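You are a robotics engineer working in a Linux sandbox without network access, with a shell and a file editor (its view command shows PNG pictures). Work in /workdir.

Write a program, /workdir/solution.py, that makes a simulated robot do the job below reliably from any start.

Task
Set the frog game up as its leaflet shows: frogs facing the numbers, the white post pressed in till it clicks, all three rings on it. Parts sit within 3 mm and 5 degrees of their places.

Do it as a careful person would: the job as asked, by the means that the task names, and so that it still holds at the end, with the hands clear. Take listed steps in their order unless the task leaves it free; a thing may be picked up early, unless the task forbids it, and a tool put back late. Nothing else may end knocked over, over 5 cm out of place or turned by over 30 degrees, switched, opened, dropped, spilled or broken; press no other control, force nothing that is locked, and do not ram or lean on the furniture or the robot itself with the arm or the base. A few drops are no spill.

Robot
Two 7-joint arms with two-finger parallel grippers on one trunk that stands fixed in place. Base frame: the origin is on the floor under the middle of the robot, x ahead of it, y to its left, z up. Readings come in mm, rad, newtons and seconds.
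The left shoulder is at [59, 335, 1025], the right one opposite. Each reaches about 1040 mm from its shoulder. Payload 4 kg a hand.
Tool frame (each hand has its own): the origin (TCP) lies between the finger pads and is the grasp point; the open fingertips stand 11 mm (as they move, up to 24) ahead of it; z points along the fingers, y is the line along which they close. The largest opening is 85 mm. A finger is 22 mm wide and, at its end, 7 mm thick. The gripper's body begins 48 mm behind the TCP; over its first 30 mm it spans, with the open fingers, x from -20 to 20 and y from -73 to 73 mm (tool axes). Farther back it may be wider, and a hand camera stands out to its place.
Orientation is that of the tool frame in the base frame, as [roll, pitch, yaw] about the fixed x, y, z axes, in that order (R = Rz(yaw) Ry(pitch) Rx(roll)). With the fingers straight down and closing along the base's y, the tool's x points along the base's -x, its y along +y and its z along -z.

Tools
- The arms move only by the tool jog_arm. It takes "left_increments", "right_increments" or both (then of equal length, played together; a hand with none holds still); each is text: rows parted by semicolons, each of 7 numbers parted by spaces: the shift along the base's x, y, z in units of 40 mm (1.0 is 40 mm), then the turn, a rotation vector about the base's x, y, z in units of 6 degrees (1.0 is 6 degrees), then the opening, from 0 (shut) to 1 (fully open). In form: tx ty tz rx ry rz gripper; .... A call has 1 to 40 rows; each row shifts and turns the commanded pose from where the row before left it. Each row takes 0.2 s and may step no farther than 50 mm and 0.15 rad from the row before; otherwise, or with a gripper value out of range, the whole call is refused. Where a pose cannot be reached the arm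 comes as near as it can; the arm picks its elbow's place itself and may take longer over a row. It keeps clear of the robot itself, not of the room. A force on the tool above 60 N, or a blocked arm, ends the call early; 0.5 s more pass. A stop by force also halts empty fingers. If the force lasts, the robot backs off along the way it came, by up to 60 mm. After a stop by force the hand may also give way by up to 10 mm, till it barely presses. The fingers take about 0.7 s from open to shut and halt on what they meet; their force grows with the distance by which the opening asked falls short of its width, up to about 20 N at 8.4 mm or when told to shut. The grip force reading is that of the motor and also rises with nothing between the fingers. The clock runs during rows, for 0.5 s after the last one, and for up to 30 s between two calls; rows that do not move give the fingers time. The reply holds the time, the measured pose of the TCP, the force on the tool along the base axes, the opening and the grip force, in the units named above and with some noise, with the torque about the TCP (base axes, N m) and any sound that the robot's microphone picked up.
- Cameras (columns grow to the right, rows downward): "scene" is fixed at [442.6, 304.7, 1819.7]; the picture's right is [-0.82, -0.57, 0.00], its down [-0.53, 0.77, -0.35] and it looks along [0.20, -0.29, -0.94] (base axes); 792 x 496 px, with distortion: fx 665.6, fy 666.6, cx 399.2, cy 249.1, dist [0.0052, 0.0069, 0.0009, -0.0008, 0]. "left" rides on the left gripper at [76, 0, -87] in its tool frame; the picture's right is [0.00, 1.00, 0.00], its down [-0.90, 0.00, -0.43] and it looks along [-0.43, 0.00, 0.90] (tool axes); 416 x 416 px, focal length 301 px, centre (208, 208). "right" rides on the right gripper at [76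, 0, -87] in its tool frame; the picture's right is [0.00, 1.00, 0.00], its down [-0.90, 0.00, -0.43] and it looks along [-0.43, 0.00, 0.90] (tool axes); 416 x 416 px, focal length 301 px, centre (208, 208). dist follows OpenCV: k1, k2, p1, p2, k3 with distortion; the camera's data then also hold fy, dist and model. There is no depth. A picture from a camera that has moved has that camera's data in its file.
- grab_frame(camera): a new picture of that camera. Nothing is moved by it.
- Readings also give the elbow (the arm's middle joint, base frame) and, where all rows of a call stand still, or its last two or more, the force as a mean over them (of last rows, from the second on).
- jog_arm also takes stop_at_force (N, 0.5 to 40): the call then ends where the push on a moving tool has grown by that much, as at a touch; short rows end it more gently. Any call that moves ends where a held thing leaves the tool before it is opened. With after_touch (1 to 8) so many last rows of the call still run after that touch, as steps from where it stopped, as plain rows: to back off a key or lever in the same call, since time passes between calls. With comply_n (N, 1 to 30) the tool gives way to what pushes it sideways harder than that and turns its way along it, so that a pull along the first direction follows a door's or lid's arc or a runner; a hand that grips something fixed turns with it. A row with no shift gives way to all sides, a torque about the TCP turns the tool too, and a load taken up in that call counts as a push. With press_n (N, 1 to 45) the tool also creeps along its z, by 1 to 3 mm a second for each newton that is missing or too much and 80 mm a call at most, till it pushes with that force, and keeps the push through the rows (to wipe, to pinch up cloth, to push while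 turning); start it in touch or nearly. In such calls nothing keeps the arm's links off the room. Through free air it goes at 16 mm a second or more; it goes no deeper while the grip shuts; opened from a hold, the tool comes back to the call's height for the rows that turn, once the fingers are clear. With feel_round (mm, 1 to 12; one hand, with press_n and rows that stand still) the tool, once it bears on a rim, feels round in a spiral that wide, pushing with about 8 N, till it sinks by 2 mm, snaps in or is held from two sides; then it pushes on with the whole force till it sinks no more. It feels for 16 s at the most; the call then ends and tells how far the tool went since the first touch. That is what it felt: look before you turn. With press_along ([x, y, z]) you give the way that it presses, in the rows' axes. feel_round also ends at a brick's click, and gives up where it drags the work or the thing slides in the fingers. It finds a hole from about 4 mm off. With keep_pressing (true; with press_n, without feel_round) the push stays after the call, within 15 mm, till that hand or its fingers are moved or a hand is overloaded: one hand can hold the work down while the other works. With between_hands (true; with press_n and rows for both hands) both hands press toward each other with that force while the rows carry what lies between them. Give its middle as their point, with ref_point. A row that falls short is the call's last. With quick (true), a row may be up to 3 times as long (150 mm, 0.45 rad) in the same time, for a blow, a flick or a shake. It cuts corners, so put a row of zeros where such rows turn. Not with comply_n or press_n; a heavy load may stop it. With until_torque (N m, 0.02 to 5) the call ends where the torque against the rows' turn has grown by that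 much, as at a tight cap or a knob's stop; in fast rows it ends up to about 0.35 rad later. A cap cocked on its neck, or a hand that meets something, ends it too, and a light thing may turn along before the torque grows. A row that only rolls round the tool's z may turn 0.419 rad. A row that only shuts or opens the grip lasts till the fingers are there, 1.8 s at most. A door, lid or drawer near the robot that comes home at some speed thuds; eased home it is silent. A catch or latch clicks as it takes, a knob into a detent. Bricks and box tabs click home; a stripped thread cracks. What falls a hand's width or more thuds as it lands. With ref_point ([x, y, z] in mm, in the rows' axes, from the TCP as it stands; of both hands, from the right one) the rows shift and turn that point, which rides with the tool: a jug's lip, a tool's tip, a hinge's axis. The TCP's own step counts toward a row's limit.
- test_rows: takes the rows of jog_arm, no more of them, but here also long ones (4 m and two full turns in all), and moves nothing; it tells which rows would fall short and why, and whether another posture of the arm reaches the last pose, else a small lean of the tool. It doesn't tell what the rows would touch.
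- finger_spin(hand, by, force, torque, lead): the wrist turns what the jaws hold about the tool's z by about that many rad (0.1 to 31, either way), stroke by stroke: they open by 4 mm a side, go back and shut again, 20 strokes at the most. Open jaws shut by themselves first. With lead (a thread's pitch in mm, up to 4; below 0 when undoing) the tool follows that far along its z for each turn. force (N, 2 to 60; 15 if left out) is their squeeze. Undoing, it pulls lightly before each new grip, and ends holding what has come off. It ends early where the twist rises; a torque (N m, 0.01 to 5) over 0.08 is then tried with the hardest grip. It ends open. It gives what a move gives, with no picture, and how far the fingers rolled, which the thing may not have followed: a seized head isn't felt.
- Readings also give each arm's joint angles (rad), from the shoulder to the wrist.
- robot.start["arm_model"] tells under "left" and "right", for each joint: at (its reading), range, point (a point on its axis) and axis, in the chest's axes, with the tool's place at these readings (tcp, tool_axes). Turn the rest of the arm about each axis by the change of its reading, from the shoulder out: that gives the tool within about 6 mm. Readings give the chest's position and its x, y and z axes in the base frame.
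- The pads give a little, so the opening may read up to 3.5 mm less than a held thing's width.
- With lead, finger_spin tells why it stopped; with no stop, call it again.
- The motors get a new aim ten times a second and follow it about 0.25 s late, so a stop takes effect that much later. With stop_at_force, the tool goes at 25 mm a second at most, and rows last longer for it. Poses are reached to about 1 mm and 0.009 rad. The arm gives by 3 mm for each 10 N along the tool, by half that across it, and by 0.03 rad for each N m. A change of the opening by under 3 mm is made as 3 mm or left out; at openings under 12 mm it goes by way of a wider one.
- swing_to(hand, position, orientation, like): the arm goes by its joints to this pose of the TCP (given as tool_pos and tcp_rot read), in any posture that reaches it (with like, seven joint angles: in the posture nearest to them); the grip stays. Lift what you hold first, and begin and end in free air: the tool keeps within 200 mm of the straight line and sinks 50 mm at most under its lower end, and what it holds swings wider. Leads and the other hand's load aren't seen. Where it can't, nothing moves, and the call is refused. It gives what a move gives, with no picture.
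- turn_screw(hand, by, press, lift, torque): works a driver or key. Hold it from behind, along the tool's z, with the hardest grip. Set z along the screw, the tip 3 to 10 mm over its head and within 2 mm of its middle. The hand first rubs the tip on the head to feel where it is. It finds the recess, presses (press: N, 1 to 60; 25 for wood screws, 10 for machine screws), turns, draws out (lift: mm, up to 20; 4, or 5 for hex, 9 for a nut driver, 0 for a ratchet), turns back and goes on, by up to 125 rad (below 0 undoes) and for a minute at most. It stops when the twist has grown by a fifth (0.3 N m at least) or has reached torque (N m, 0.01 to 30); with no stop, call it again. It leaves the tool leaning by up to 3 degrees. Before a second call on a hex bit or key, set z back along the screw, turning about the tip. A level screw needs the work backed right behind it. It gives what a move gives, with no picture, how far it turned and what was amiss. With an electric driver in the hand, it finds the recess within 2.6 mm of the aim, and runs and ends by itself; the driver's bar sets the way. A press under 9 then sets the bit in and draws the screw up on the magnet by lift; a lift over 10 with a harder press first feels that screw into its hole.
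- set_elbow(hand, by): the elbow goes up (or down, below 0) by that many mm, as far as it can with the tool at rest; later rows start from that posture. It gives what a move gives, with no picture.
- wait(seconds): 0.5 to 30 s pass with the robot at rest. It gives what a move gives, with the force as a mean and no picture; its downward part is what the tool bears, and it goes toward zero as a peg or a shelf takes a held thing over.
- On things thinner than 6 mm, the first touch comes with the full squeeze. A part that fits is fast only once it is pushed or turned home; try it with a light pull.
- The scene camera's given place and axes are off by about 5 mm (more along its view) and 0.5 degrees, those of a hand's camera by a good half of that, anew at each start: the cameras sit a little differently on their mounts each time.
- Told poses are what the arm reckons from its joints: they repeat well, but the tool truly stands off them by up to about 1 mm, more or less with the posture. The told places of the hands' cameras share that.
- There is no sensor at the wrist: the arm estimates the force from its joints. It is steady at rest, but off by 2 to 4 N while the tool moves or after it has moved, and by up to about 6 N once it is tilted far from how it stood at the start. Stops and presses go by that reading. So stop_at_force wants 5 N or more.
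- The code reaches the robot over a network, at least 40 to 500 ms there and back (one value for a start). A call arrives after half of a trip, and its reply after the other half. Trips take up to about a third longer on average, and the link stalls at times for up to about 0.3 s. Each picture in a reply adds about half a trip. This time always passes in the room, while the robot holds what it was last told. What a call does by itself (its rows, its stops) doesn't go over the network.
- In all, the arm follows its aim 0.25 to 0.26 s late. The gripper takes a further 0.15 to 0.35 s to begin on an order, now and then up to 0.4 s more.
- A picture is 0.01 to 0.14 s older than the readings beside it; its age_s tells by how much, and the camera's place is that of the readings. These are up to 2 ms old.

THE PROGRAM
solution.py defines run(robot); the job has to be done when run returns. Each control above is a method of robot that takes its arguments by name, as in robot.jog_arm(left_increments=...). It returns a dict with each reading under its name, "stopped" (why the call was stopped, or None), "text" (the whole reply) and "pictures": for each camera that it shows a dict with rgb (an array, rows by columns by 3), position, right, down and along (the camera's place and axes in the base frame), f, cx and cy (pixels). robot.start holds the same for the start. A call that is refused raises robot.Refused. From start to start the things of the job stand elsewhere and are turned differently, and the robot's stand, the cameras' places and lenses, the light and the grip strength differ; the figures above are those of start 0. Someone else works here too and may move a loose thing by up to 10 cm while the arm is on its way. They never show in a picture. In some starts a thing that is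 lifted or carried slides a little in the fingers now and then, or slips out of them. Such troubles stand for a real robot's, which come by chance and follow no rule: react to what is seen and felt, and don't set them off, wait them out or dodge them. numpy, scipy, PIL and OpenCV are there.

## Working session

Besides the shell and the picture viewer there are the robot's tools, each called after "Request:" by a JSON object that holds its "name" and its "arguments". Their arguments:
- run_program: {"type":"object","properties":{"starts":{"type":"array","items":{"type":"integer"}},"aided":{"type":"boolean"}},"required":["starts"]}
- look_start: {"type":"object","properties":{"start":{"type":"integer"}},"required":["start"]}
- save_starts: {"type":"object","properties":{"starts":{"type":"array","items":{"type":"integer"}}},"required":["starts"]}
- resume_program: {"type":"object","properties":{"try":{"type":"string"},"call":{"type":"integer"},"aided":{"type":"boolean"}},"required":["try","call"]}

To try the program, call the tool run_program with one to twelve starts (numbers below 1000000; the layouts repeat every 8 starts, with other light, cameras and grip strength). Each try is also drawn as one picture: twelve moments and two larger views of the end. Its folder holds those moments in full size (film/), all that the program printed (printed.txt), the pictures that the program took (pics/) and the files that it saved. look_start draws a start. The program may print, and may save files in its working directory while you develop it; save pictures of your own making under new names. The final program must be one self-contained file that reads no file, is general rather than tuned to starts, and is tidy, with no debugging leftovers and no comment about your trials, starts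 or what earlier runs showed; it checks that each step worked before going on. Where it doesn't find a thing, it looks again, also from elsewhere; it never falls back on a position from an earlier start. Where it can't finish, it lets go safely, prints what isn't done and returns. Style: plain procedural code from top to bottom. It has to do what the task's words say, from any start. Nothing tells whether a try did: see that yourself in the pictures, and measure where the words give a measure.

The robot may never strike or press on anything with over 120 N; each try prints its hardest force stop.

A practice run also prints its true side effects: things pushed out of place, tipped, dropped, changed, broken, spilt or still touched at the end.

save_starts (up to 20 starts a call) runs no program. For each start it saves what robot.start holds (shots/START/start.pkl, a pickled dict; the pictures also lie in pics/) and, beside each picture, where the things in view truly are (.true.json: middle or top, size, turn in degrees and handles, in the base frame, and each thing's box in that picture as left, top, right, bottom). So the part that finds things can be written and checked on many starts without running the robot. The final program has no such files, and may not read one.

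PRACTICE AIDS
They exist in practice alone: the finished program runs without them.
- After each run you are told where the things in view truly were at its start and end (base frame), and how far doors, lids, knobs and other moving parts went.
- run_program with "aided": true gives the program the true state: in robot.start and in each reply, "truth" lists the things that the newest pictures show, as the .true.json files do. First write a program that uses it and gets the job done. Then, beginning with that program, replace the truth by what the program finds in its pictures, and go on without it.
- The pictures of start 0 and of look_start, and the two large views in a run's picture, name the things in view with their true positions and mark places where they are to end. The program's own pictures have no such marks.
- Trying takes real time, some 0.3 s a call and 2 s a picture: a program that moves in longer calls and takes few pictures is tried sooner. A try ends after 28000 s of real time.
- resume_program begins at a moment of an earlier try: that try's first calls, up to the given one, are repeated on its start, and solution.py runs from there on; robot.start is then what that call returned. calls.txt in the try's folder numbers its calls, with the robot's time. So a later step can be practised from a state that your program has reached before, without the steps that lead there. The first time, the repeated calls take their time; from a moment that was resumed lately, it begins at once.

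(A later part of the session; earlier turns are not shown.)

```bash
cd /workdir && cat src/30* src/40*
```

```text
# ---------------------------------------------------------------- the arms and their room

SIDE = {"left": 1, "right": -1}
OTHER = {"left": "right", "right": "left"}
UPPER_ARM, FOREARM, WRIST_TO_TCP = 421, 314, 309.5
FULL_REACH = 728
WIDE_OPEN = 85
EASY_POSTURE = [-0.18, 0.21, 0, 1.8, 0, 0.79, 0.16]
FINGERS_DOWN = np.diag([-1.0, 1, -1, 1])
LENS = frame((76, 0, -87), pitch=-25.5) @ frame(yaw=90)
FAR_LIMIT = 878  # the work area ends here; the leaflets stand beyond it
MAP_CORNER, MAP_SIZE = np.array([300, -700]), np.array([700, 1400])


def tool_pose(job, hand):
    roll, pitch, yaw = np.degrees(job["now"][f"{hand}_tcp_rot"])
    return frame(job["now"][f"{hand}_tool_pos"], yaw, pitch, roll)


def finger_reach(opening):
    """How far the fingertips stand ahead of the TCP."""
    return np.sqrt(57.5 ** 2 - (opening / 2 - 5.7) ** 2) - 33


@lru_cache(None)
def hand_solids(opening):
    """The fingers, then the gripper's body, its cameras and the wrist, in the tool's frame."""
    tip, pad = finger_reach(opening), opening / 2
    solids = []
    for side in (1, -1):
        link = [(pad + 7, tip - 8), (pad + 13, tip - 8), (pad + 31, tip - 51), (pad + 7, tip - 45)]
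        solids += [block((-11, 11), (side * pad, side * (pad + 7.5)), (tip - 37.5, tip)),
                   plate(np.array(link) * (side, 1), (-11, 11))]
    for side in (1, -1):
        knuckle = [(pad + 1, tip - 40), (pad + 31, tip - 51), (73, -70), (60, -95), (8, -80)]
        solids.append(plate(np.array(knuckle) * (side, 1), (-20, 20)))
    return solids + [
        block((-20, 20), (-38, 38), (-80, -48)), turned([(39, -63), (39, -145)], circle(12)),
        block((68, 96), (-14, 14), (-112, -84)), block((-58, -35), (-14, 14), (-118, -85)),
        block((0, 83), (-48, 48), (-166, -142)), turned([(47, -142), (47, -355)], circle(12))]


@lru_cache(None)
def hand_skin(opening):
    solids = hand_solids(opening)
    return np.vstack([skin(solids[:4], 2.5), skin(solids[4:], 9)])


@lru_cache(None)
def part_skin(kind):
    return skin(KINDS[kind]["solids"], 5)


def posture(job, hand, poses):
    """Estimates the arm for tool poses: reach, bend and roll of the wrist, elbow, wrist."""
    shoulder = job["shoulder"][hand]
    across, along = poses[..., :3, 1], poses[..., :3, 2]
    wrist = poses[..., :3, 3] - WRIST_TO_TCP * along
    reach = norm(wrist - shoulder, axis=-1)
    span = np.clip(reach, 150, UPPER_ARM + FOREARM - 1)[..., None]
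    ahead = unit(wrist - shoulder)
    outward = np.array([0, 0.08 * SIDE[hand], 1])
    outward = unit(outward - ahead * dot(ahead, outward)[..., None])
    foot = (UPPER_ARM ** 2 - FOREARM ** 2 + span ** 2) / (2 * span)
    elbow = shoulder + ahead * foot + outward * np.sqrt(np.maximum(UPPER_ARM ** 2 - foot ** 2, 0))
    forearm, hinge = unit(wrist - elbow), np.cross(ahead, outward)
    hinge = hinge - (dot(hinge, along) / (1 + dot(forearm, along)))[..., None] * (forearm + along)
    roll = np.degrees(np.arctan2(dot(np.cross(hinge, across), along), dot(hinge, across)))
    return reach, angle_between(forearm, along), SIDE[hand] * roll, elbow, wrist


def strain(job, hand, poses):
    """How awkward tool poses are for an arm; infinite where it can't take them."""
    reach, bend, roll, elbow, wrist = posture(job, hand, poses)
    level = unit((wrist - elbow) * (1, 1, 0))
    dip = np.degrees(np.arctan2(dot(poses[..., :3, 2], level), -poses[..., 2, 2]))
    dip = angle_between(wrist - elbow, -UP) - dip
    cost = (3 * ramp(reach, 680, FULL_REACH) ** 2 + 4 * ramp(reach, 460, 350)
            + 2 * ramp(dip, 30, -30) + ramp(bend, 95, 112) + 2 * (roll / 140) ** 4)
    return np.where((reach < FULL_REACH) & (reach > 350) & (bend < 112) & (abs(roll) < 145),
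                    cost, np.inf)


def arm_gap(job, hand, pose):
    """The gap between this arm at a tool pose and the other arm as it stands."""
    centres, radii = [], []
    for arm, tool in ((hand, pose), (OTHER[hand], tool_pose(job, OTHER[hand]))):
        _, _, _, elbow, wrist = posture(job, arm, tool)
        balls = [(0, 0, 0), (0, 0, -70), (15, 0, -150), (0, 0, -230), (82, 0, -98)]
        centres.append(np.vstack([apply(tool, balls), np.linspace(wrist, elbow, 5)]))
        half = max(job["opening"][arm], job["now"][f"{arm}_gripper_width"]) / 2
        radii.append(np.array([half + 20, 75, 80, 55, 25, 60, 60, 60, 65, 70]))
    return (norm(centres[0][:, None] - centres[1], axis=-1) - radii[0][:, None] - radii[1]).min()


def relief(job, solids):
    """The heights of the table and the solids on it, one cell a mm."""
    heights = np.full(MAP_SIZE, job["table"], np.float32)
    for corners, planes in solids:
        low = np.clip(np.floor(corners.min(0)[:2] - MAP_CORNER), 0, MAP_SIZE).astype(int)
        high = np.clip(np.ceil(corners.max(0)[:2] - MAP_CORNER) + 1, 0, MAP_SIZE).astype(int)
        cells = np.dstack(np.mgrid[low[0]:high[0], low[1]:high[1]]) + MAP_CORNER
        rise = np.where(abs(planes[:, 2]) < 1e-4, 1e-4, planes[:, 2])
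        levels = -(cells @ planes[:, :2].T + planes[:, 3]) / rise
        top, bottom = levels[..., rise > 0].min(-1), levels[..., rise < 0].max(-1)
        patch = heights[low[0]:high[0], low[1]:high[1]]
        np.maximum(patch, np.where(top >= bottom, top, 0), out=patch)
    return heights


def widened(heights, margin):
    return cv2.dilate(heights, cv2.getStructuringElement(cv2.MORPH_ELLIPSE, (2 * margin + 1,) * 2))


def cells_of(points):
    return tuple(np.clip(np.round(points[:, :2] - MAP_CORNER).astype(int), 0, MAP_SIZE - 1).T)


def headroom(heights, pose, points):
    """How far the points, carried by the pose, stay above the relief."""
    points = apply(pose, points)
    return (points[:, 2] - heights[cells_of(points)]).min()


def overhang(job, pose, points):
    """How far the points reach in among the leaflets; the game's own, on the left, leans back."""
    x, y, z = apply(pose, points).T
    return max((x - 0.5 * (z - job["table"]) * ramp(y, 10, 40)).max() - FAR_LIMIT, 0)


def clear(job, heights, pose, points, gap):
    return headroom(heights, pose, points) > gap and overhang(job, pose, points) == 0


def held_names(job):
    return [name for name, _ in job["held"].values()]


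def standing(job):
    return [name for name in job["poses"] if name not in held_names(job)]


def note(job, reply):
    job["now"] = reply
    job["clicked"] |= "post" in {*job["seated"], *held_names(job)} and "snap" in reply["text"]
    for hand, (name, in_hand) in job["held"].items():
        put_at(job, name, tool_pose(job, hand) @ in_hand)
        if reply[f"{hand}_gripper_width"] < job["way"]["width"] - 5:
            del job["held"][hand]
            forget(job, name)
            raise RuntimeError(f"the {name} slipped out of the fingers")
    return reply["stopped"]


def follow(job, hand, poses, **options):
    """Takes the tool through the poses, a row each. Returns why it stopped early, if it did."""
    poses = np.array([tool_pose(job, hand), *poses])
    turns = Rotation.from_matrix(poses[1:, :3, :3] @ poses[:-1, :3, :3].transpose(0, 2, 1))
    rows = np.c_[np.diff(poses[:, :3, 3], axis=0) / 40, turns.as_rotvec(degrees=True) / 6,
                 np.full(len(turns), job["opening"][hand] / WIDE_OPEN)]
    for first in range(0, len(rows), 40):
        text = "; ".join(" ".join(f"{v:.5f}" for v in row) for row in rows[first:first + 40])
        stopped = note(job, job["robot"].jog_arm(**{f"{hand}_increments": text}, **options))
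        if stopped:
            return stopped
    return None


def stay(job, hand, rows, **options):
    return follow(job, hand, [tool_pose(job, hand)] * rows, **options)


def set_opening(job, hand, opening):
    job["opening"][hand] = min(opening, WIDE_OPEN)
    stay(job, hand, 5)
    return job["now"][f"{hand}_gripper_width"]


def line(start, goal, step):
    change = difference(start, goal)
    count = int(max(norm(change[:3]) / step, norm(change[3:]) / min(step / 2, 5))) + 1
    return [nudged(start, change * (i + 1) / count) for i in range(count)]


def slide(job, hand, goal, step, **options):
    """Moves the tool straight to the goal."""
    return follow(job, hand, line(tool_pose(job, hand), goal, step) + [goal], **options)


def lean_and_spin(hand, pose, roll):
    """Splits a tool's orientation into a lean off the vertical and a spin that suits the roll."""
    lean = unit(np.cross(-UP, pose[:3, 2])) * angle_between(-UP, pose[:3, 2])
    upright = Rotation.from_rotvec(-lean, degrees=True).as_matrix() @ (pose @ FINGERS_DOWN)[:3, :3]
    about = SIDE[hand] * (180 - roll)
    spin = np.degrees(np.arctan2(upright[1, 0], upright[0, 0]))
    return np.r_[lean[:2], about + (spin - about + 180) % 360 - 180]


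def drawn_in(job, hand, pose, points):
    """The pose, moved level toward the robot as far as the reach and the far limit demand."""
    pose = shifted(pose, (-overhang(job, pose, points), 0, 0))
    arm = posture(job, hand, pose)[4] - job["shoulder"][hand]
    excess = norm(arm[:2]) - np.sqrt(max(FULL_REACH ** 2 - arm[2] ** 2, 0))
    return shifted(pose, -max(excess, 0) * unit(arm * (1, 1, 0)))


def route(job, hand, goal):
    """Poses that lead up, over whatever is in the way, and down to the goal."""
    start = tool_pose(job, hand)
    roll = np.degrees(job["now"][f"{hand}_joint angles"])[[4, 6]].sum()
    first = np.r_[start[:3, 3], lean_and_spin(hand, start, roll)]
    last = np.r_[goal[:3, 3], lean_and_spin(hand, goal, posture(job, hand, goal)[2])]
    count = 2 * int(max(norm((last - first)[:3]) / 24, norm((last - first)[3:]) / 5)) + 3
    across = np.array([nudged(frame(v[:3]), np.r_[0, 0, 0, v[3:5], 0]) @ frame(yaw=v[5])
                       for v in np.linspace(first, last, count)]) @ FINGERS_DOWN

    points = hand_skin(int(job["now"][f"{hand}_gripper_width"]))
    name, in_hand = job["held"].get(hand, (None, None))
    if name:
        points = np.vstack([points, apply(in_hand, part_skin(kind_of(name)))])
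    heights = widened(relief(job, solids_of(job, set(job["poses"]) - {name})), 11)
    for _ in range(3):
        lacking = np.array([18 - headroom(heights, pose, points) for pose in across])
        needed = maximum_filter1d(np.where(lacking > 0, across[:, 2, 3] + lacking, 0), 5)
        levels = np.maximum(across[:, 2, 3], needed)
        across[:, 2, 3] = np.minimum(np.maximum.accumulate(levels),
                                     np.maximum.accumulate(levels[::-1])[::-1])
        across = np.array([drawn_in(job, hand, pose, points) for pose in across])

    up = line(start, raised(start, across[0, 2, 3] - start[2, 3]), 12)
    down = line(goal, raised(goal, across[-1, 2, 3] - goal[2, 3]), 12)[::-1]
    path = [start]
    for pose in [*up, *across[::2], down[0], *down]:
        path += line(path[-1], drawn_in(job, hand, pose, points), 35)
    return path[1:] + [goal, goal]


def travel(job, hand, goal):
    """Takes a hand through free air to the goal, with the other arm out of its way."""
    for attempt in range(3):
        if attempt == 2 or (hand not in job["held"] and (attempt or wound_up(job, hand))):
            withdraw(job, hand)
        path = route(job, hand, goal)
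        if OTHER[hand] not in job["held"] and min(arm_gap(job, hand, pose) for pose in path) < 60:
            withdraw(job, OTHER[hand])
        stopped = follow(job, hand, path)
        if close(tool_pose(job, hand), goal, 3, 1.5):
            return
        if stopped:
            break
    raise RuntimeError(f"the {hand} hand did not get through ({stopped})")


def wound_up(job, hand):
    _, _, swivel, _, twist, _, _ = np.degrees(job["now"][f"{hand}_joint angles"])
    return abs(swivel) > 55 or abs(twist) > 80


def withdraw(job, hand):
    """Takes a hand back to its own side, and its arm to an easy posture."""
    goal = frame((520, 400 * SIDE[hand], job["table"] + 270), 180, 20) @ FINGERS_DOWN
    if not close(tool_pose(job, hand), goal, 20, 10):
        follow(job, hand, route(job, hand, goal))
    unease = abs(np.subtract(job["now"][f"{hand}_joint angles"], EASY_POSTURE)).max()
    if unease > 0.6 and (hand not in job["held"] or wound_up(job, hand)):
        try:
            note(job, job["robot"].swing_to(
                hand=hand, position=goal[:3, 3].tolist(), like=EASY_POSTURE,
                orientation=Rotation.from_matrix(goal[:3, :3]).as_euler("xyz").tolist()))
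        except job["robot"].Refused:
            note(job, job["robot"].set_elbow(hand=hand, by=150))


# ---------------------------------------------------------------- seeing

WOOD = np.array([190, 148, 106])
LENS_LEEWAY = (3, 3, 3, 0.3, 0.3, 0.3)
VIEW_LEEWAY = (0.4, 0.4, 0.4, 0.06, 0.06, 0.06)
ON_TABLE = (4, 4, 0.3, 0.05, 0.05, 4)
ASKEW = (3, 3, 3, 3, 3, 3)
FALLEN = (6, 6, 4, 15, 15, 15)


def take_view(job, hand):
    picture = job["robot"].grab_frame(camera=hand)["pictures"][hand]
    rgb, focus = picture["rgb"].astype(np.float32), picture["f"]
    centre = np.array([picture["cx"], picture["cy"]]) - 0.5
    if "dist" in picture:
        optics = np.array([[focus, 0, centre[0]], [0, picture["fy"], centre[1]], [0, 0, 1]])
        ideal = np.array([[focus, 0, centre[0]], [0, focus, centre[1]], [0, 0, 1]])
        rgb = cv2.undistort(rgb, optics, np.array(picture["dist"]), None, ideal)
    if hand not in job["gains"]:
        job["gains"][hand] = wood_gains(rgb)
    rgb = rgb * job["gains"][hand]
    told = frame(picture["position"])
    axes = np.c_[picture["right"], picture["down"], picture["along"]]
    told[:3, :3] = Rotation.from_matrix(axes).as_matrix()
    hands = []
    for arm in SIDE:
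        solids = hand_solids(int(job["now"][f"{arm}_gripper_width"]))
        hands += placed(tool_pose(job, arm), solids[:6] if arm == hand else solids)
    return dict(hand=hand, told=told, camera=told @ job["lenses"][hand], focus=focus,
                centre=centre, hands=hands, rgb=cv2.GaussianBlur(rgb, (0, 0), 0.6),
                light=cv2.GaussianBlur((rgb / 255) ** 2.2, (0, 0), 0.6))


def wood_gains(rgb):
    """Channel gains that give the table top its standard colour."""
    pixels = rgb.reshape(-1, 3) + 1
    green, blue = pixels[:, 1] / pixels[:, 0], pixels[:, 2] / pixels[:, 0]
    wooden = (abs(green - 0.78) < 0.15) & (abs(blue - 0.56) < 0.22) & (pixels[:, 0] > 60)
    return (WOOD / np.median(pixels[wooden], axis=0)).astype(np.float32)


def likeness(rgb, colour):
    """How green, red, blue, white or brass each pixel is, from 0 to 1."""
    red, green, blue = np.moveaxis(rgb + 6, -1, 0)
    if colour == "green":
        return ramp(green / red, 1.0, 1.25) * ramp(green / blue, 1.0, 1.1) * ramp(green, 35, 55)
    if colour == "red":
        return ramp((red - green - 1.5 * np.maximum(green - blue, 0)) / (red + 30), 0.1, 0.22)
    if colour == "blue":
        return ramp((blue - red) / (blue + 30), 0.04, 0.18) * ramp(blue / green, 1.0, 1.15)
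    if colour == "white":
        return ramp(blue / red, 0.72, 0.88) * ramp(green / red, 1.2, 1.08) * ramp(green, 70, 110)
    deep = ramp(blue / np.maximum(red, green), 0.42, 0.3) * ramp(green / red, 0.52, 0.62)
    gleaming = ramp(green - blue - 1.2 * abs(red - green), 16, 32)
    return np.maximum(deep, gleaming) * ramp(green / red, 1.6, 1.3)


def colour_map(view, colour):
    if colour not in view:
        view[colour] = likeness(view["rgb"], colour).astype(np.float32)
    return view[colour]


def edge_map(view, blur):
    """For each pixel, the cosine and sine of twice an edge's direction, fading where it is weak."""
    if ("edges", blur) not in view:
        down, right = np.gradient(np.log(view["rgb"] + 30), axis=(0, 1))
        sums = np.dstack([dot(right, right), dot(down, down), dot(right, down)])
        xx, yy, xy = cv2.split(cv2.GaussianBlur(sums.astype(np.float32), (0, 0), blur))
        view["edges", blur] = np.dstack([xx - yy, 2 * xy]) / (xx + yy + 0.004 / blur)[..., None]
    return view["edges", blur]


def edge_strength(view, blur, pixels, normals):
    """Near 1 where the picture has an edge across the normal."""
    doubled = np.stack([normals[..., 0] ** 2 - normals[..., 1] ** 2, 2 * normals.prod(-1)], -1)
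    return dot(sample(edge_map(view, blur), pixels), doubled)


def sample(image, pixels):
    pixels = pixels.astype(np.float32)
    return cv2.remap(image, pixels[..., 0], pixels[..., 1], cv2.INTER_LINEAR,
                     borderMode=cv2.BORDER_REPLICATE)


def project(view, points):
    local = (points - view["camera"][:3, 3]) @ view["camera"][:3, :3]
    return local[..., :2] / np.maximum(local[..., 2:], 5) * view["focus"] + view["centre"]


def unproject(view, pixels, height):
    """Where the rays through the pixels meet a level plane."""
    rays = np.c_[(pixels - view["centre"]) / view["focus"], np.ones(len(pixels))]
    rays, eye = rays @ view["camera"][:3, :3].T, view["camera"][:3, 3]
    return eye + rays * ((height - eye[2]) / rays[:, 2:])


def in_picture(view, pixels, border):
    return np.all((pixels > border) & (pixels < np.array(view["rgb"].shape[1::-1]) - border), -1)


def hidden(eye, points, solids, margin=1.5):
    """Which points lie in or behind the solids, as seen from the eye."""
    covered = np.zeros(len(points), bool)
    for _, planes in solids:
        rate = (points - eye) @ planes[:, :3].T + 1e-9
        when = (margin - planes[:, :3] @ eye - planes[:, 3]) / rate
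        covered |= (np.where(rate < 0, when, 0).max(1, initial=0)
                    < np.where(rate > 0, when, 1).min(1, initial=1))
    return covered


def blockers(job, view, name, pose):
    """The solids that may hide a thing near the pose in this view."""
    solids = view["hands"] + solids_of(job, [other for other in job["poses"] if other != name])
    if name == "box":
        return solids + placed(pose, facts(name)["solids"][1:])
    middle, radius = size_of(name)
    eye = view["camera"][:3, 3]
    sight = apply(pose, middle) - eye
    near = []
    for corners, planes in solids:
        centre = corners.mean(0)
        nearest = eye + sight * np.clip((centre - eye) @ sight / (sight @ sight), 0, 1)
        if norm(centre - nearest) < radius + 25 + norm(corners - centre, axis=1).max():
            near.append((corners, planes))
    return near


def silhouette(view, solids):
    """Points along the outline of the solids taken together, and the picture's outward normals."""
    cover = np.zeros(2 * np.array(view["rgb"].shape[:2]), np.uint8)
    points, normals = [], []
    for corners, _ in solids:
        flat = project(view, corners)
        tails = cv2.convexHull(flat.astype(np.float32), returnPoints=False).ravel()
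        heads = np.roll(tails, -1)
        cv2.fillConvexPoly(cover, np.round(flat[tails] * 32).astype(np.int32), 1, shift=4)
        edges = flat[heads] - flat[tails]
        lengths = norm(edges, axis=1) + 1e-9
        ends = np.cumsum(lengths)
        marks = np.arange(1, ends[-1], 2)
        edge = np.searchsorted(ends, marks)
        share = ((ends[edge] - marks) / lengths[edge])[:, None]
        points.append(corners[tails[edge]] * share + corners[heads[edge]] * (1 - share))
        normals.append(unit(edges[edge, ::-1] * (1, -1)))
    points, normals = np.vstack(points), np.vstack(normals)
    outer = np.ones(len(points), bool)
    for distance in (1, 2.5):
        cells = np.round(2 * (project(view, points) + distance * normals)).astype(int)
        cells = np.clip(cells, 0, np.array(cover.shape[::-1]) - 1)
        outer &= cover[cells[:, 1], cells[:, 0]] == 0
    return points[outer], normals[outer]


def creases(view, corners, planes):
    """Points along the edges between two faces that are both in sight, and their normals."""
    facing = planes[unit(view["camera"][:3, 3] - corners.mean(0)) @ planes[:, :3].T > 0.08]
    touching = (abs(facing[:, :3] @ corners.T + facing[:, 3:]) < 0.05).astype(int)
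    points, normals = [np.zeros((0, 3))], [np.zeros((0, 2))]
    for pair in np.argwhere(np.triu(touching.T @ touching, 1) > 1):
        edge = np.diff(project(view, corners[pair]), axis=0)[0]
        points.append(np.linspace(*corners[pair], int(norm(edge) / 2) + 2)[1:-1])
        normals.append(np.tile(unit(edge[::-1] * (1, -1)), (len(points[-1]), 1)))
    return np.vstack(points), np.vstack(normals)


def outline(view, name, pose, in_front):
    """The visible edges of a thing at a pose: points, their pixels and outward normals."""
    if name == "box":
        points = apply(pose, RIMS[0])
        along = np.cross(UP, RIMS[1]) @ pose[:3, :3].T
        normals = unit((project(view, points + 0.2 * along) - project(view, points))[:, ::-1] * (-1, 1))
    else:
        solids = placed(pose, facts(name)["solids"])
        points, normals = silhouette(view, solids)
        if "board" in name:
            points, normals = map(np.vstack, zip((points, normals), creases(view, *solids[0])))
    pixels = project(view, points)
    seen = in_picture(view, pixels, 5) & ~hidden(view["camera"][:3, 3], points, in_front)
    return points[seen], pixels[seen], normals[seen]


def find_edges(view, name, pixels, normals, reach):
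    """How far along its normal the picture's edge lies from each pixel, and if one is there."""
    steps = np.arange(-reach - 3, reach + 3.01, 0.25)
    spots = pixels[:, None] + steps[:, None] * normals[:, None]
    rgb, light = sample(view["rgb"], spots), sample(view["light"], spots)
    colour = sample(colour_map(view, facts(name)["colour"]), spots)
    offsets = steps[12:-12]
    slope = norm(rgb[:, 10:-14] - rgb[:, 14:-10], axis=-1)
    if name == "box":
        gate = colour[:, 6:-18] * np.maximum(rgb[:, 6:-18, 1] > rgb[:, 18:-6, 1], 1 - colour[:, 18:-6])
    else:
        gate = 0.3 + colour[:, 4:-20] * (1 - colour[:, 22:-2])
    gate *= edge_strength(view, 1, spots[:, 12:-12], normals[:, None]) > 0.3
    peak = (slope >= np.roll(slope, 1, 1)) & (slope >= np.roll(slope, -1, 1))
    peak[:, [0, -1]] = False
    merit = np.sqrt(slope) * gate * peak * np.exp(-(offsets / reach) ** 2)

    # Blur mixes light, not pixel values, so the edge's middle is sought in linear light.
    around = np.clip(merit.argmax(1)[:, None] + np.arange(-6, 7), 0, len(offsets) - 1)
    weight = np.take_along_axis(norm(light[:, 10:-14] - light[:, 14:-10], axis=-1), around, 1)
    weight = np.maximum(weight - 0.6 * weight.max(1, keepdims=True), 0) + 1e-12
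    return dot(offsets[around], weight) / weight.sum(1), merit.max(1) > 0.8


def pull(points, gradients):
    """How residuals change with a shift and a turn of the frame that the points are given in."""
    return np.c_[gradients, np.radians(np.cross(points, gradients))]


def pivot_of(job, name):
    """The frame in which a thing is free to move: the tool that holds it, or else a level one."""
    for hand, (held, _) in job["held"].items():
        if held == name:
            return tool_pose(job, hand)
    return frame(job["poses"][name][:3, 3])


def fit(job, views, leeway, reaches=(6, 4, 3, 2, 2)):
    """Adjusts poses till the outlines lie on the pictures' edges.

    `leeway` names the things (or hands, for their lenses) that may move and tells by about how
    much. Each camera may stand a little off too, but not the one that rides with a held part.
    """
    keys = list(leeway) + list(range(len(views)))
    slack = [np.multiply(VIEW_LEEWAY, 0.01 if view["hand"] in job["held"] else 1) for view in views]
    firmness = 1 / np.concatenate(list(leeway.values()) + slack) ** 2
    names = [key for key in leeway if key not in SIDE]
    pivots = {name: pivot_of(job, name) for name in names}
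    firsts = {name: inv(pivots[name]) @ job["poses"][name] for name in names}
    lenses = dict(job["lenses"])
    in_front = {(i, name): blockers(job, view, name, job["poses"][name])
                for i, view in enumerate(views) for name in names}
    change = np.zeros((len(keys), 6))
    for reach in reaches:
        rows, misses, weights = [np.zeros((0, change.size))], [[]], [[]]
        for (index, name), solids in in_front.items():
            view = views[index]
            points, pixels, normals = outline(view, name, job["poses"][name], solids)
            if len(points) < 5:
                continue
            offsets, found = find_edges(view, name, pixels, normals, reach)
            local = apply(inv(view["camera"]), points)
            gradient = np.c_[normals, -dot(normals, local[:, :2]) / local[:, 2]]
            gradient *= view["focus"] / local[:, 2:]
            turn = view["camera"][:3, :3].T @ pivots[name][:3, :3]
            row = np.zeros((len(points), len(keys), 6))
            row[:, keys.index(name)] = pull(apply(inv(pivots[name]), points), gradient @ turn)
            for key in {index, view["hand"]} & set(keys):
                row[:, keys.index(key)] = -pull(local, gradient)
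            rows.append(row[found].reshape(-1, change.size))
            misses.append(offsets[found])
            weights.append(np.full(found.sum(), 4.0 if name == "box" else 1.0))
        rows, misses, weights = np.vstack(rows), np.concatenate(misses), np.concatenate(weights)
        step = np.zeros(change.size)
        for width in (1, 0.5, 0.25, 0.25):
            trusted = rows.T * (weights / (1 + ((misses - rows @ step) / (width * reach)) ** 2))
            step = np.linalg.solve(trusted @ rows + np.diag(firmness),
                                   trusted @ misses - firmness * change.ravel())
        change += step.reshape(-1, 6)
        for key, own in zip(keys, change):
            if key in names:
                put_at(job, key, nudged(pivots[key], own) @ firsts[key])
            elif key in SIDE:
                job["lenses"][key] = nudged(lenses[key], own)
            else:
                view = views[key]
                view["camera"] = nudged(view["told"] @ job["lenses"][view["hand"]], own)


def agreement(view, name, pose, in_front, shifts, step):
    """For each shift of a pose, the sum over its outline of how well edges and colour fit."""
    points, _, normals = outline(view, name, pose, in_front)
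    if len(points) < 5:
        return np.zeros(len(shifts)), 0
    few = slice(None, None, len(points) // 80 + 1)
    spots, normals = project(view, points[few] + shifts[:, None]), normals[few]
    distance = norm(points.mean(0) - view["camera"][:3, 3])
    blur = int(np.clip(round(0.5 * step * view["focus"] / distance), 1, 3))
    colour, across = colour_map(view, facts(name)["colour"]), normals * (blur + 1)
    contrast = sample(colour, spots - across) - sample(colour, spots + across)
    fits = 0.7 * edge_strength(view, blur, spots, normals) + 0.3 * contrast
    return fits.mean(1) * len(points), len(points)


def scan(job, views, name, around, span, step, turns, plane=None):
    """The best pose on a grid about a pose, and its score from 0 to 1.

    The grid and the turns lie in the x-y plane of the frame `plane`, or else are level.
    """
    plane = frame(around[:3, 3]) if plane is None else plane
    offsets = np.arange(-round(span / step), round(span / step) + 1) * step
    shifts = np.array(list(product(offsets, offsets, [0]))) @ plane[:3, :3].T
    in_front = [blockers(job, view, name, around) for view in views]
    best = (-1, around)
    for turn in turns:
        pose = plane @ frame(yaw=turn) @ inv(plane) @ around
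        sums, counts = zip(*(agreement(view, name, pose, solids, shifts, step)
                             for view, solids in zip(views, in_front)))
        scores = sum(sums) / max(sum(counts), 30)
        if scores.max() > best[0]:
            best = (scores.max(), shifted(pose, shifts[scores.argmax()]))
    return best


def best_of(finds):
    return max(finds, key=lambda find: find[0])


def score(job, views, name):
    return scan(job, views, name, job["poses"][name], 0, 1, [0])[0]


def share_seen(job, view, name, pose):
    """How much of a thing at a pose the view shows, from 0 to 1."""
    points = apply(pose, part_skin(kind_of(name)))
    points = points[points[:, 2] >= np.median(points[:, 2]) - 1]
    points = points[::len(points) // 60 + 1]
    covered = hidden(view["camera"][:3, 3], points, blockers(job, view, name, pose), 0)
    return np.mean(in_picture(view, project(view, points), 5) & ~covered)


def showing(job, views, name, pose):
    """The views that show a good share of a thing at a pose, the best first."""
    shares = [share_seen(job, view, name, pose) for view in views]
    return [views[i] for i in np.argsort(shares, kind="stable")[::-1] if shares[i] > 0.35]
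```

```bash
cd /workdir && cat src/50*
```

```text
# ---------------------------------------------------------------- finding things

WORK_AREA = ((470, -560), (FAR_LIMIT - 8, 490))
FROM_AFAR = 0.8  # the share of a near picture's score that a far one has to reach
SWEEPS = [(0, 25), (45, 40), (-30, 12)]


def ground(job, name, spot):
    """How high over the table the box or the holder is at a spot, if one of them is there."""
    for under in {"box", "holder"} & set(job["poses"]) - {name}:
        corners = facts(under)["solids"][0][0]
        if np.all(abs(apply(inv(job["poses"][under]), spot)[:2]) < corners.max(0)[:2]):
            return np.ptp(corners[:, 2])
    return 0


def upright(job, name, pose):
    """The pose, set level on what lies under it, or into the holder."""
    height = ground(job, name, pose[:3, 3])
    height -= facts(name).get("sunk", 0) * (height == HOLDER_HEIGHT)
    return frame((*pose[:2, 3], job["table"] + height + facts(name)["rest"]), heading(pose))


def laid(job, name, pose):
    """The pose, raised or lowered till the part touches what lies under it."""
    corners = apply(pose, corners_of(name))
    return raised(pose, job["table"] + ground(job, name, corners.mean(0)) - corners[:, 2].min())


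@lru_cache(None)
def stances(distance):
    """Tool poses from which the camera has the origin a little above its picture's middle."""
    angles = product(range(0, 360, 15), range(5, 80, 10), range(0, 360, 20))
    return np.array([frame(yaw=azimuth, pitch=tilt) @ frame((0, 0, distance), spin, roll=172)
                     for azimuth, tilt, spin in angles]) @ inv(LENS)


def viewpoint(job, hand, points, toward, distance, seen_through=()):
    """A free pose from which the camera sees the points from about the given direction."""
    middle = points.mean(0)
    poses = shifted(np.vstack([stances(distance), stances(distance + 80)]), middle)
    eyes = (poses @ LENS)[:, :3, 3]
    costs = 2 * strain(job, hand, poses) + (angle_between(eyes - middle, toward) / 15) ** 2
    costs += (norm(eyes - middle, axis=1) - distance) / 15
    costs += angle_between(poses[:, :3, 0], tool_pose(job, hand)[:3, 0]) / 90
    heights = widened(relief(job, solids_of(job, job["poses"])), 10)
    in_front = solids_of(job, [name for name in job["poses"] if name not in seen_through])
    busy = OTHER[hand] in job["held"]
    if busy:
        width = int(job["now"][f"{OTHER[hand]}_gripper_width"])
        in_front += placed(tool_pose(job, OTHER[hand]), hand_solids(width))
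    best = (np.inf, None)
    for i in np.argsort(costs):
        if costs[i] >= best[0]:
            break
        if clear(job, heights, poses[i], hand_skin(WIDE_OPEN), 15) and (
                not busy or arm_gap(job, hand, poses[i]) > 40):
            cost = costs[i] + 10 * hidden(eyes[i], points, in_front, 0).mean()
            best = min(best, (cost, i))
    if best[1] is None:
        raise RuntimeError(f"the {hand} hand has no place to look from")
    return poses[best[1]]


def look(job, hand, points, toward, distance, seen_through=()):
    job["opening"][hand] = WIDE_OPEN
    travel(job, hand, viewpoint(job, hand, np.array(points), toward, distance, seen_through))
    return take_view(job, hand)


def sweep(job, azimuth, tilt):
    """Pictures of the whole work area."""
    return [look(job, hand, [(670, y * SIDE[hand], job["table"])],
                 bearing(180 - azimuth * SIDE[hand], tilt), 400)
            for hand, y in product(SIDE, (370, 220, 60)) if hand not in job["held"]]


def patches(job, view, kind):
    """Areas and poses for a kind of part at patches of its colour that nothing known explains."""
    mask = (colour_map(view, KINDS[kind]["colour"]) > 0.5).astype(np.uint8)
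    for corners, _ in view["hands"] + solids_of(job, set(job["poses"]) - {"holder", "box"}):
        if apply(inv(view["camera"]), corners)[:, 2].min() > 5:
            hull = cv2.convexHull(np.round(project(view, corners)).astype(np.int32))
            cv2.polylines(cv2.fillConvexPoly(mask, hull, 0), [hull], True, 0, 5)
    _, _, sizes, middles = cv2.connectedComponentsWithStats(cv2.morphologyEx(
        mask, cv2.MORPH_CLOSE, np.ones((5, 5))))
    middle, radius = size_of(kind)
    found = []
    for size, pixel in zip(sizes[1:], middles[1:]):
        for ground in job["table"] + np.array([BOX_HEIGHT, 0]):
            level = ground + KINDS[kind]["rest"]
            spot = unproject(view, pixel[None], level + max(middle[2], 0))[0]
            pose, scale = upright(job, kind, frame(spot)), norm(spot - view["camera"][:3, 3]) / view["focus"]
            if abs(pose[2, 3] - level) < BOX_HEIGHT / 2:
                if size[2:4].max() * scale > 0.7 * radius and size[4] * scale ** 2 > 60 and in_work_area(spot):
                    found.append((size[4] * scale ** 2, pose))
                break
    return found


def in_work_area(spot):
    return np.all((spot[:2] > WORK_AREA[0]) & (spot[:2] < WORK_AREA[1]))


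def missing(job, kind):
    return [name for name in names_of(kind) if name not in job["poses"]]


def lost_parts(job):
    return [name for kind in dict(STEPS) for name in missing(job, kind)]


def seeds(job, views, kind):
    """Poses from which to seek a kind of part, no two of them close together."""
    found = [patch for view in views for patch in patches(job, view, kind)]
    kept = []
    if kind == "post" and "holder" in job["poses"]:
        kept.append(upright(job, kind, job["poses"]["holder"] @ frame(POST_IN_HOLDER)))
    for _, pose in sorted(found, key=lambda patch: -patch[0]):
        if not any(close(pose, old, 8 + size_of(kind)[1] / 3, 360) for old in kept):
            kept.append(pose)
    return kept


def search(job, views, name, around):
    """Seeks a thing that stands near a pose, turned any way. Returns its score and pose."""
    views = showing(job, views, name, around)[:4]
    if not views:
        return 0, around
    radius, twins = size_of(name)[1], facts(name)["twins"]
    step = np.clip(radius / 12, 2, 4)
    turn = np.degrees(2 * step / radius)
    sectors = np.array_split(np.arange(0, 360 / len(twins), turn), max(4 // len(twins), 1))
    fine = np.arange(-2, 3) * turn / 3 if twins != ALL_ROUND else [0]
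    for span in (min(8 + radius / 2, 50), 16):
        rough = [scan(job, views[:2], name, around, span, step, turns)[1] for turns in sectors]
        value, pose = best_of(scan(job, views, name, pose, 1.5 * step, step / 2, fine)
                              for pose in rough)
        if vacant(job, name, pose):
            return value, pose
    return 0, around


def seek(job, views, kinds):
    """Notes the missing things of these kinds that the views show standing, the clearest first."""
    while True:
        finds = [(*search(job, views, missing(job, kind)[0], seed), kind)
                 for kind in kinds if missing(job, kind) for seed in seeds(job, views, kind)]
        count = len(job["poses"])
        for value, pose, kind in sorted(finds, key=lambda find: -find[0]):
            if (value > FROM_AFAR * facts(kind)["match"] and missing(job, kind)
                    and vacant(job, kind, pose) and has_bore(job, views, kind, pose)):
                name = missing(job, kind)[0]
                put_at(job, name, pose)
                fit(job, showing(job, views, name, pose), {name: ON_TABLE})
        if len(job["poses"]) == count:
            return


def has_bore(job, views, name, pose):
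    """Whether a ring shows the rim of its hole, which tells it from other round things."""
    if kind_of(name) != "ring" or tilt_of(pose) > 20:
        return True
    rim = [apply(pose, np.c_[radius * circle(24), np.full(24, 9)]) for radius in (7.5, 8)]
    strengths = []
    for view in showing(job, views, name, pose):
        inner, outer = project(view, rim[0]), project(view, rim[1])
        strengths.append(edge_strength(view, 1, inner[None], unit(outer - inner)).mean())
    return sum(strengths) > 0.45 * len(strengths)


def vacant(job, name, pose):
    """Whether a part could be at the pose beside the known things."""
    heights = relief(job, solids_of(job, set(standing(job)) - {"holder", name}))
    points = apply(pose, part_skin(kind_of(name)))
    return np.mean(heights[cells_of(points)] > points[:, 2].min() + 2) < 0.25


def face_print(job, views):
    """Turns the red board's pose so that its -x side is the one that bears the yellow print."""
    votes = 0
    for view, side in product(views, (1, -1)):
        pose = job["poses"]["red board"]
        points = apply(pose, list(product([-4 * side], range(-60, 61, 10), range(45, 90, 10))))
        eye, pixels = view["camera"][:3, 3], project(view, points)
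        seen = in_picture(view, pixels, 5) & ~hidden(eye, points, blockers(job, view, "red board", pose))
        if seen.any() and angle_between(eye - points.mean(0), -side * pose[:3, 0]) < 75:
            votes += side * np.sum(sample(colour_map(view, "brass"), pixels[None, seen]) - 0.15)
    if votes < 0:
        put_at(job, "red board", job["poses"]["red board"] @ frame(yaw=180))


def find_standing(job, views):
    """Seeks the parts as they stand ready, the big and plain ones first."""
    seek(job, views, ["red board"])
    if not missing(job, "red board"):
        face_print(job, views)
        job["poses"]["holder"] = job["poses"]["red board"] @ frame((-52, 0, 0))
        put_at(job, "red board", upright(job, "red board", job["poses"]["red board"]))
        fit(job, views, {"red board": ON_TABLE})
        job["poses"]["holder"] = job["poses"]["red board"] @ frame((-52, 0, -5))
    for kinds in (["blue board", "spinner"], ["post"], ["big frog", "small frog", "bridge", "ring"]):
        seek(job, views, kinds)


def calibrate(job, views):
    """Measures the table's height and how the cameras sit on the hands, from views of the box."""
    middle = [apply(job["poses"]["box"], (-10, 0, 0))]
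    for hand, (azimuth, tilt, distance) in product(SIDE, [(0, 45, 280), (80, 45, 260), (0, 5, 230)]):
        views.append(look(job, hand, middle, bearing(180 - azimuth * SIDE[hand], tilt), distance))
    leeway = dict(box=(5, 5, 10, 0.02, 0.02, 3), left=LENS_LEEWAY, right=LENS_LEEWAY)
    fit(job, views, leeway, (10, 8, 6, 4, 3, 2, 2))
    job["table"] = job["poses"]["box"][2, 3] - BOX_HEIGHT
    job["poses"] = {"box": job["poses"]["box"]}
    job["calibrated"] = True


def fallen_poses(job, views, name, spot):
    """The likeliest poses of a part that lies about the spot, any side up."""
    middle, radius = size_of(name)
    step, finds = np.clip(radius / 12, 2.5, 5), []
    rolls = range(0, 360, 30) if facts(name)["twins"] != ALL_ROUND else (0, 180)
    for pitch, roll in [*product(range(-60, 61, 30), rolls), (90, 0), (-90, 0)]:
        pose = laid(job, name, frame(spot, 0, pitch, roll) @ frame(-middle))
        finds.append(scan(job, views, name, pose, 4 * step, step, range(0, 360, 15), frame(spot)))
    return [pose for _, pose in sorted(finds, key=lambda find: -find[0])[:12]]


def refined(job, views, name, pose, leeway):
    """The score and pose of a part after fitting it from a rough pose."""
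    trial = dict(job, poses={**job["poses"], name: pose})
    views = [dict(view) for view in views]
    fit(trial, views, {name: leeway}, (10, 8, 6, 5, 4, 3, 2, 2))
    return score(trial, views, name), trial["poses"][name]


def identify(job, views, name, spot):
    """Notes how near views show a missing part about a spot: seated, standing or fallen over."""
    least, twins = facts(name)["match"], facts(name)["twins"]
    for kind, seat in open_steps(job):
        goal = job["poses"]["box"] @ seat
        if kind == kind_of(name) and norm(goal[:2, 3] - spot[:2]) < 40:
            job["seated"][name] = seat
            put_at(job, name, goal)
            if sits(job, views, name, least):
                return
            del job["seated"][name], job["poses"][name]
    standing_pose = search(job, views, name, upright(job, name, frame(spot)))[1]
    value, pose = refined(job, views, name, standing_pose, ON_TABLE)
    finds = [refined(job, views, name, rough, FALLEN) for rough in fallen_poses(job, views, name, spot)]
    value, pose = best_of([(value + 0.05, pose)] + finds)
    if tilt_of(pose) > 1 and close(pose, laid(job, name, pose), 3, 1):
        pose = laid(job, name, pose)
    if twins == ALL_ROUND:
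        pose = pose @ frame(yaw=np.degrees(np.arctan2(pose[2, 1], pose[2, 0])))
    if value > least and vacant(job, name, pose) and has_bore(job, views, name, pose):
        put_at(job, name, pose)
        if name == "red board":
            face_print(job, views)


def examine(job, name, around):
    """Looks from close by and from three sides for a missing part near a pose."""
    middle, radius = size_of(name)
    spot, distance = apply(laid(job, name, around), middle), 140 + 2.2 * radius
    hand = "left" if spot[1] > 0 else "right"
    views = [look(job, hand, [spot], bearing(180, 10), distance)]
    near = [apply(pose, middle) for pose in seeds(job, views, kind_of(name))]
    spot = min(near, key=lambda point: norm(point[:2] - spot[:2]), default=None)
    if spot is not None:
        views += [look(job, hand, [spot], bearing(azimuth, 42), distance) for azimuth in (120, 240)]
        identify(job, views, name, spot)


def recover(job, views, name):
    """Examines where a missing part was last seen, then the nearest patches of its colour."""
    places = seeds(job, views, kind_of(name))
    if name in job["last seen"]:
        last = job["last seen"][name]
        places = [last] + sorted(places, key=lambda pose: norm((pose - last)[:2, 3]))
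    for pose in places[:4]:
        if name not in job["poses"]:
            examine(job, name, pose)


def still_there(job, views, name, share=1.0):
    """Measures a loose thing anew. Tells whether the views show it at about its known place."""
    value, pose = scan(job, views, name, job["poses"][name], 6, 1, (-4, -2, 0, 2, 4))
    if value < 0.9 * share * facts(name)["match"]:
        return False
    put_at(job, name, pose)
    fit(job, views, {name: ON_TABLE}, (4, 3, 2, 2))
    return True


def sits(job, views, name, least):
    """Whether the views show a part in its seat with that score, and no better beside it."""
    seat = job["poses"][name]
    in_seat, _ = best_of(scan(job, views, name, raised(seat, height), 1.5, 0.75, [0])
                         for height in (-1, 0, 1))
    _, pose = best_of(scan(job, views, name, raised(seat, height), 9, 1.5, (-6, 0, 6))
                      for height in (0, 5, 10))
    value, pose = refined(job, views, name, pose, ASKEW)
    if close(seat, pose, 3, 360):
        return max(value, in_seat) > least
    return in_seat > max(least, value - 0.1)


def review(job, views):
    """Measures the known things anew, and forgets those that are gone from their places."""
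    for name in sorted(set(standing(job)) - {"holder"}, key=lambda name: name != "box"):
        seen = name in job["poses"] and showing(job, views, name, job["poses"][name])
        if seen and name in job["seated"]:
            if not covered(job, name) and not sits(job, seen, name, 0.5 * facts(name)["match"]):
                forget(job, name)
        elif seen and not still_there(job, seen, name, FROM_AFAR):
            forget(job, name)


def covered(job, name):
    """Whether a ring lies on top of a seated part."""
    return any(close(raised(job["seated"][name], 9), seat, 1, 360) for seat in job["seated"].values())


def survey(job):
    """Looks the table over, and again from elsewhere while something is missing."""
    for hand in job["held"]:
        withdraw(job, hand)
    for azimuth, tilt in SWEEPS:
        views = sweep(job, azimuth, tilt)
        review(job, views)
        seek(job, views, ["box"])
        if missing(job, "box"):
            continue
        if job["held"]:
            return
        if not job["calibrated"]:
            find_standing(job, views)
            calibrate(job, views)
            find_standing(job, views)
        for name in lost_parts(job):
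            recover(job, views, name)
        if not lost_parts(job):
            return
    if missing(job, "box"):
        raise RuntimeError("the box is not to be seen")
```

```bash
cd /workdir && cat src/60*
```

```text
# ---------------------------------------------------------------- planning

REGRIP_COST = 4
LYING = [frame(pitch=90), frame(pitch=-90), frame(roll=90), frame(roll=-90)]


@lru_cache(None)
def grips_for(kind):
    """Tool poses in a standing part's frame at which the fingers hold it; costs; widths."""
    part = KINDS[kind]
    grips, costs = [], []
    for side, lean, (spot, room) in product(part["sides"], range(-20, 66, 5), part["holds"]):
        sine, cosine = abs(np.sin(np.radians(lean))), np.cos(np.radians(lean))
        inside_edge = min(11, 0.45 * (room - 1.5) / (sine + 1e-6))
        inside_tip = min(14, (room - 1.5 - inside_edge * sine) / cosine)
        offset = (np.sign(lean) * (11 - inside_edge), 0, inside_tip - finger_reach(part["width"]))
        grips.append(frame(spot, side, lean) @ FINGERS_DOWN @ frame(offset))
        costs.append(((lean - 25) / 25) ** 2 + (spot[0] / 15) ** 2 + (spot[1] / 40) ** 2
                     + 3 * ("frog" in kind and side == 0))
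    return np.array(grips), np.array(costs), np.full(len(costs), part["width"])


@lru_cache(None)
def grips_all_round(kind):
    """The like for a part that may lie any way: a group of tool poses for each direction."""
    part, points, (middle, radius) = KINDS[kind], skin(KINDS[kind]["solids"], 2), size_of(kind)
    tips = radius * np.array(list(product(np.linspace(-1, 1, 17), [0], np.linspace(-1, 1, 33))))
    pinches = {(part["sides"][0], part["width"]), part.get("across")} - {None}
    groups = []
    for (side, width), flip, lean in product(pinches, (0, 180), range(0, 360, 5)):
        tool = frame(middle * UP, side + flip, lean) @ FINGERS_DOWN
        local = apply(inv(tool), points)
        outer = local[abs(local[:, 1]) > width / 2 - 0.8]
        outer = outer[::len(outer) // 500 + 1]
        aside, behind = abs(outer[:, 0] - tips[:, :1]), tips[:, 2:] - outer[:, 2]
        in_the_way = (abs(outer[:, 1]) > width / 2 + 0.8) & (behind > -1) | (behind > 50)
        gripped = (aside < 9.5) & (behind > 1.5) & (behind < 36)
        area = gripped.sum(1) * ~np.any(in_the_way & (aside < 12), axis=1)
        lever = norm((gripped @ outer)[:, ::2], axis=1) / np.maximum(area, 1)
        share = area / max(gripped.sum(1).max(), 1)
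        grips = shifted([tool] * len(tips), (tips - finger_reach(width) * UP) @ tool[:3, :3].T)
        groups.append((grips, np.where(share > 0.12, 2 * (1 - share) + lever / 20, np.inf), width))
    return groups


@lru_cache(None)
def grips_between(kind, *levels):
    """The best grip from each direction that keeps the hand over some level planes."""
    found = []
    for grips, costs, width in grips_all_round(kind):
        for level in np.array(levels):
            rises = level @ grips
            lowest = rises[:, 3] + (hand_skin(int(width)) @ rises[0, :3]).min()
            costs = np.where(lowest > 1.5, costs + 3 * abs(1 + rises[0, 2]) ** 1.5, np.inf)
        found.append((grips[costs.argmin()], costs.min(), width))
    grips, costs, widths = map(np.array, zip(*found))
    return grips[costs < np.inf], costs[costs < np.inf], widths[costs < np.inf]


def ground_plane(job, name, pose):
    """The plane that a part at a pose rests on or sticks in, in the part's own frame."""
    lowest = apply(pose, corners_of(name))[:, 2].min()
    height = max(lowest, job["table"] + ground(job, name, pose[:3, 3]))
    return tuple(np.round(pose[2] - (0, 0, 0, height), 3))


def stands(pose):
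    return tilt_of(pose) < 8


def grip_options(job, name, start, goal):
    """Cost, hand, grip, width and end pose of all ways that are in reach, the cheapest first."""
    if stands(start) and stands(goal):
        grips, costs, widths = grips_for(kind_of(name))
    else:
        grips, costs, widths = grips_between(
            kind_of(name), ground_plane(job, name, start), ground_plane(job, name, goal))
    picks = start @ grips
    options = []
    for hand in SIDE:
        taking = costs + strain(job, hand, raised(picks, 20))
        taking += ramp(-SIDE[hand] * picks[:, 1, 3], 0, 200)
        if np.all(taking == np.inf):
            continue
        for twin in facts(name)["twins"] if stands(goal) else [0]:
            end = goal @ frame(yaw=twin)
            total = taking + strain(job, hand, raised(end @ grips, 25))
            total += angle_between(picks[:, :3, 0], (end @ grips)[:, :3, 0]) / 120
            options += [(total[i], hand, grips[i], int(widths[i]), end)
                        for i in np.flatnonzero(total < np.inf)]
    return sorted(options, key=lambda option: option[0])


def least_cost(job, name, start, goal):
    """A quick estimate for choose_grip that leaves obstacles out."""
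    options = grip_options(job, name, start, goal)
    return options[0][0] if options else np.inf


def choose_grip(job, name, start, goal):
    """The best way to bring a part from the start to the goal with the hand clear at both ends."""
    best = dict(cost=np.inf)
    options = grip_options(job, name, start, goal)
    if not options:
        return best
    around = relief(job, solids_of(job, set(standing(job)) - {name}))
    before, after = (widened(np.maximum(around, relief(job, placed(pose, facts(name)["solids"]))), 2)
                     for pose in (start, goal))
    roomy = widened(around, 7)
    for cost, hand, grip, width, end in options:
        if cost >= best["cost"]:
            break
        pick, put = start @ grip, end @ grip
        openings = [width + play for play in (7, 11, 16)]
        to_take = [gap for gap in openings if clear(job, before, pick, hand_skin(gap), 0.5)]
        to_leave = [gap for gap in openings if clear(job, after, put, hand_skin(gap), 0.5)]
        if not to_take or not to_leave:
            continue
        cost += (openings[-1] - to_take[-1]) / 5
        for pose in (pick, put):
            cost += 1.5 * ramp(headroom(roomy, pose, hand_skin(width + 7)), 0, -8)
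        if cost < best["cost"]:
            best = dict(name=name, hand=hand, grip=grip, end=end, cost=cost,
                        width=width, to_take=to_take[-1], to_leave=to_leave[0])
    return best


def true_cost(job, name, start, goal):
    return choose_grip(job, name, start, goal)["cost"]


def loose(job, kind):
    return [name for name in names_of(kind) if name in job["poses"] and name not in job["seated"]]


def effort(job, box, cost_of):
    """What the steps would cost with the box at this pose."""
    job = dict(job, poses=dict(job["poses"]), seated=dict(job["seated"]))
    total = 0
    for kind, seat in STEPS:
        put_at(job, "box", box)
        if kind in ("post", "ring") or not loose(job, kind):
            continue
        cost, name = min((cost_of(job, name, job["poses"][name], box @ seat), name)
                         for name in loose(job, kind))
        if cost > 2 + REGRIP_COST:
            cost = min(cost, cost_of(job, name, box @ seat, box @ seat) + 2 + REGRIP_COST)
        total += min(cost, 50)
        job["seated"][name] = seat
    return total


def best_box_place(job):
    """Where to slide the box, not far from its place, so that the seats come in reach."""
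    box = job["poses"]["box"]
    others = set(job["poses"]) - {"box"}
    heights = widened(relief(job, solids_of(job, others)), 12)
    rim = RIMS[0] * (1.0, 1.0, 0) + (0, 0, 3 - BOX_HEIGHT)
    places = [box]
    for back, aside, turn in product((0, 22, 33, 44), range(-30, 31, 15), range(-27, 28, 6)):
        place = shifted(box, (-back, aside, 0)) @ frame(yaw=turn)
        if np.hypot(back, aside) < 47 and all(
                clear(job, heights, pose, rim, 0) for pose in line(box, place, 12)[1:]):
            places.append(place)

    def total(place, cost_of):
        change = abs(difference(box, place))
        moving = change.any() * 1.5 + norm(change[:2]) / 60 + change[5] / 30
        return effort(job, place, cost_of) + moving

    places.sort(key=lambda place: total(place, least_cost))
    return min([box] + places[:10], key=lambda place: total(place, true_cost))


def free_places(job, name, rest):
    """Poses on the table at which a part, tilted like the pose `rest`, has room around it."""
    heights = widened(relief(job, solids_of(job, set(job["poses"]) - {name})), 20)
    points, twins = part_skin(kind_of(name)), facts(name)["twins"] if stands(rest) else [0]
    rest = shifted(rest, -apply(rest, size_of(name)[0]))
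    height = job["table"] - apply(rest, corners_of(name))[:, 2].min()
    grid = product(range(530, 800, 40), range(-360, 361, 45), range(0, 360 // len(twins), 30))
    places = [frame((x, y, height), yaw) @ rest for x, y, yaw in grid]
    return [place for place in places if clear(job, heights, place, points, -1)
            and apply(place, points)[:, 0].min() > WORK_AREA[0][0] + 30]


def stopover(job, name, rests, goal=None):
    """The best way to set a part down for a new grip: for the goal, or else to stand it up."""
    start = job["poses"][name]

    def total(place, cost_of):
        cost = cost_of(job, name, start, place)
        if cost == np.inf:
            return cost
        if goal is not None:
            return cost + REGRIP_COST + cost_of(job, name, place, goal)
        goals = [upright(job, name, frame(place[:3, 3], yaw)) for yaw in range(0, 360, 90)]
        return cost + min(10 + tilt_of(place) / 10, *(cost_of(job, name, place, up) for up in goals))

    places = [place for rest in rests for place in free_places(job, name, rest)]
    places.sort(key=lambda place: total(place, least_cost))
    ways = [dict(choose_grip(job, name, start, place), cost=total(place, true_cost), seats=False)
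            for place in places[:25]]
    return cheapest(ways)


def cheapest(ways):
    return min(ways, key=lambda way: way["cost"], default=dict(cost=np.inf))


def next_way(job, kind, seat):
    """How to take a part for a seat: straight there, or first to a place on the table."""
    poses, goal = {name: job["poses"][name] for name in loose(job, kind)}, job["poses"]["box"] @ seat
    if not poses:
        raise RuntimeError(f"no loose {kind} is to be seen")
    best = cheapest(dict(choose_grip(job, name, pose, goal), seats=True)
                    for name, pose in poses.items())
    if best["cost"] > 3 + REGRIP_COST:
        best = cheapest([best] + [stopover(job, name, [np.eye(4)], goal) for name in poses])
    if best["cost"] == np.inf:
        best = cheapest(stopover(job, name, [pose, *LYING])
                        for name, pose in poses.items() if not stands(pose))
    if best["cost"] == np.inf:
        raise RuntimeError(f"no grip brings a {kind} to its seat")
    return best
```

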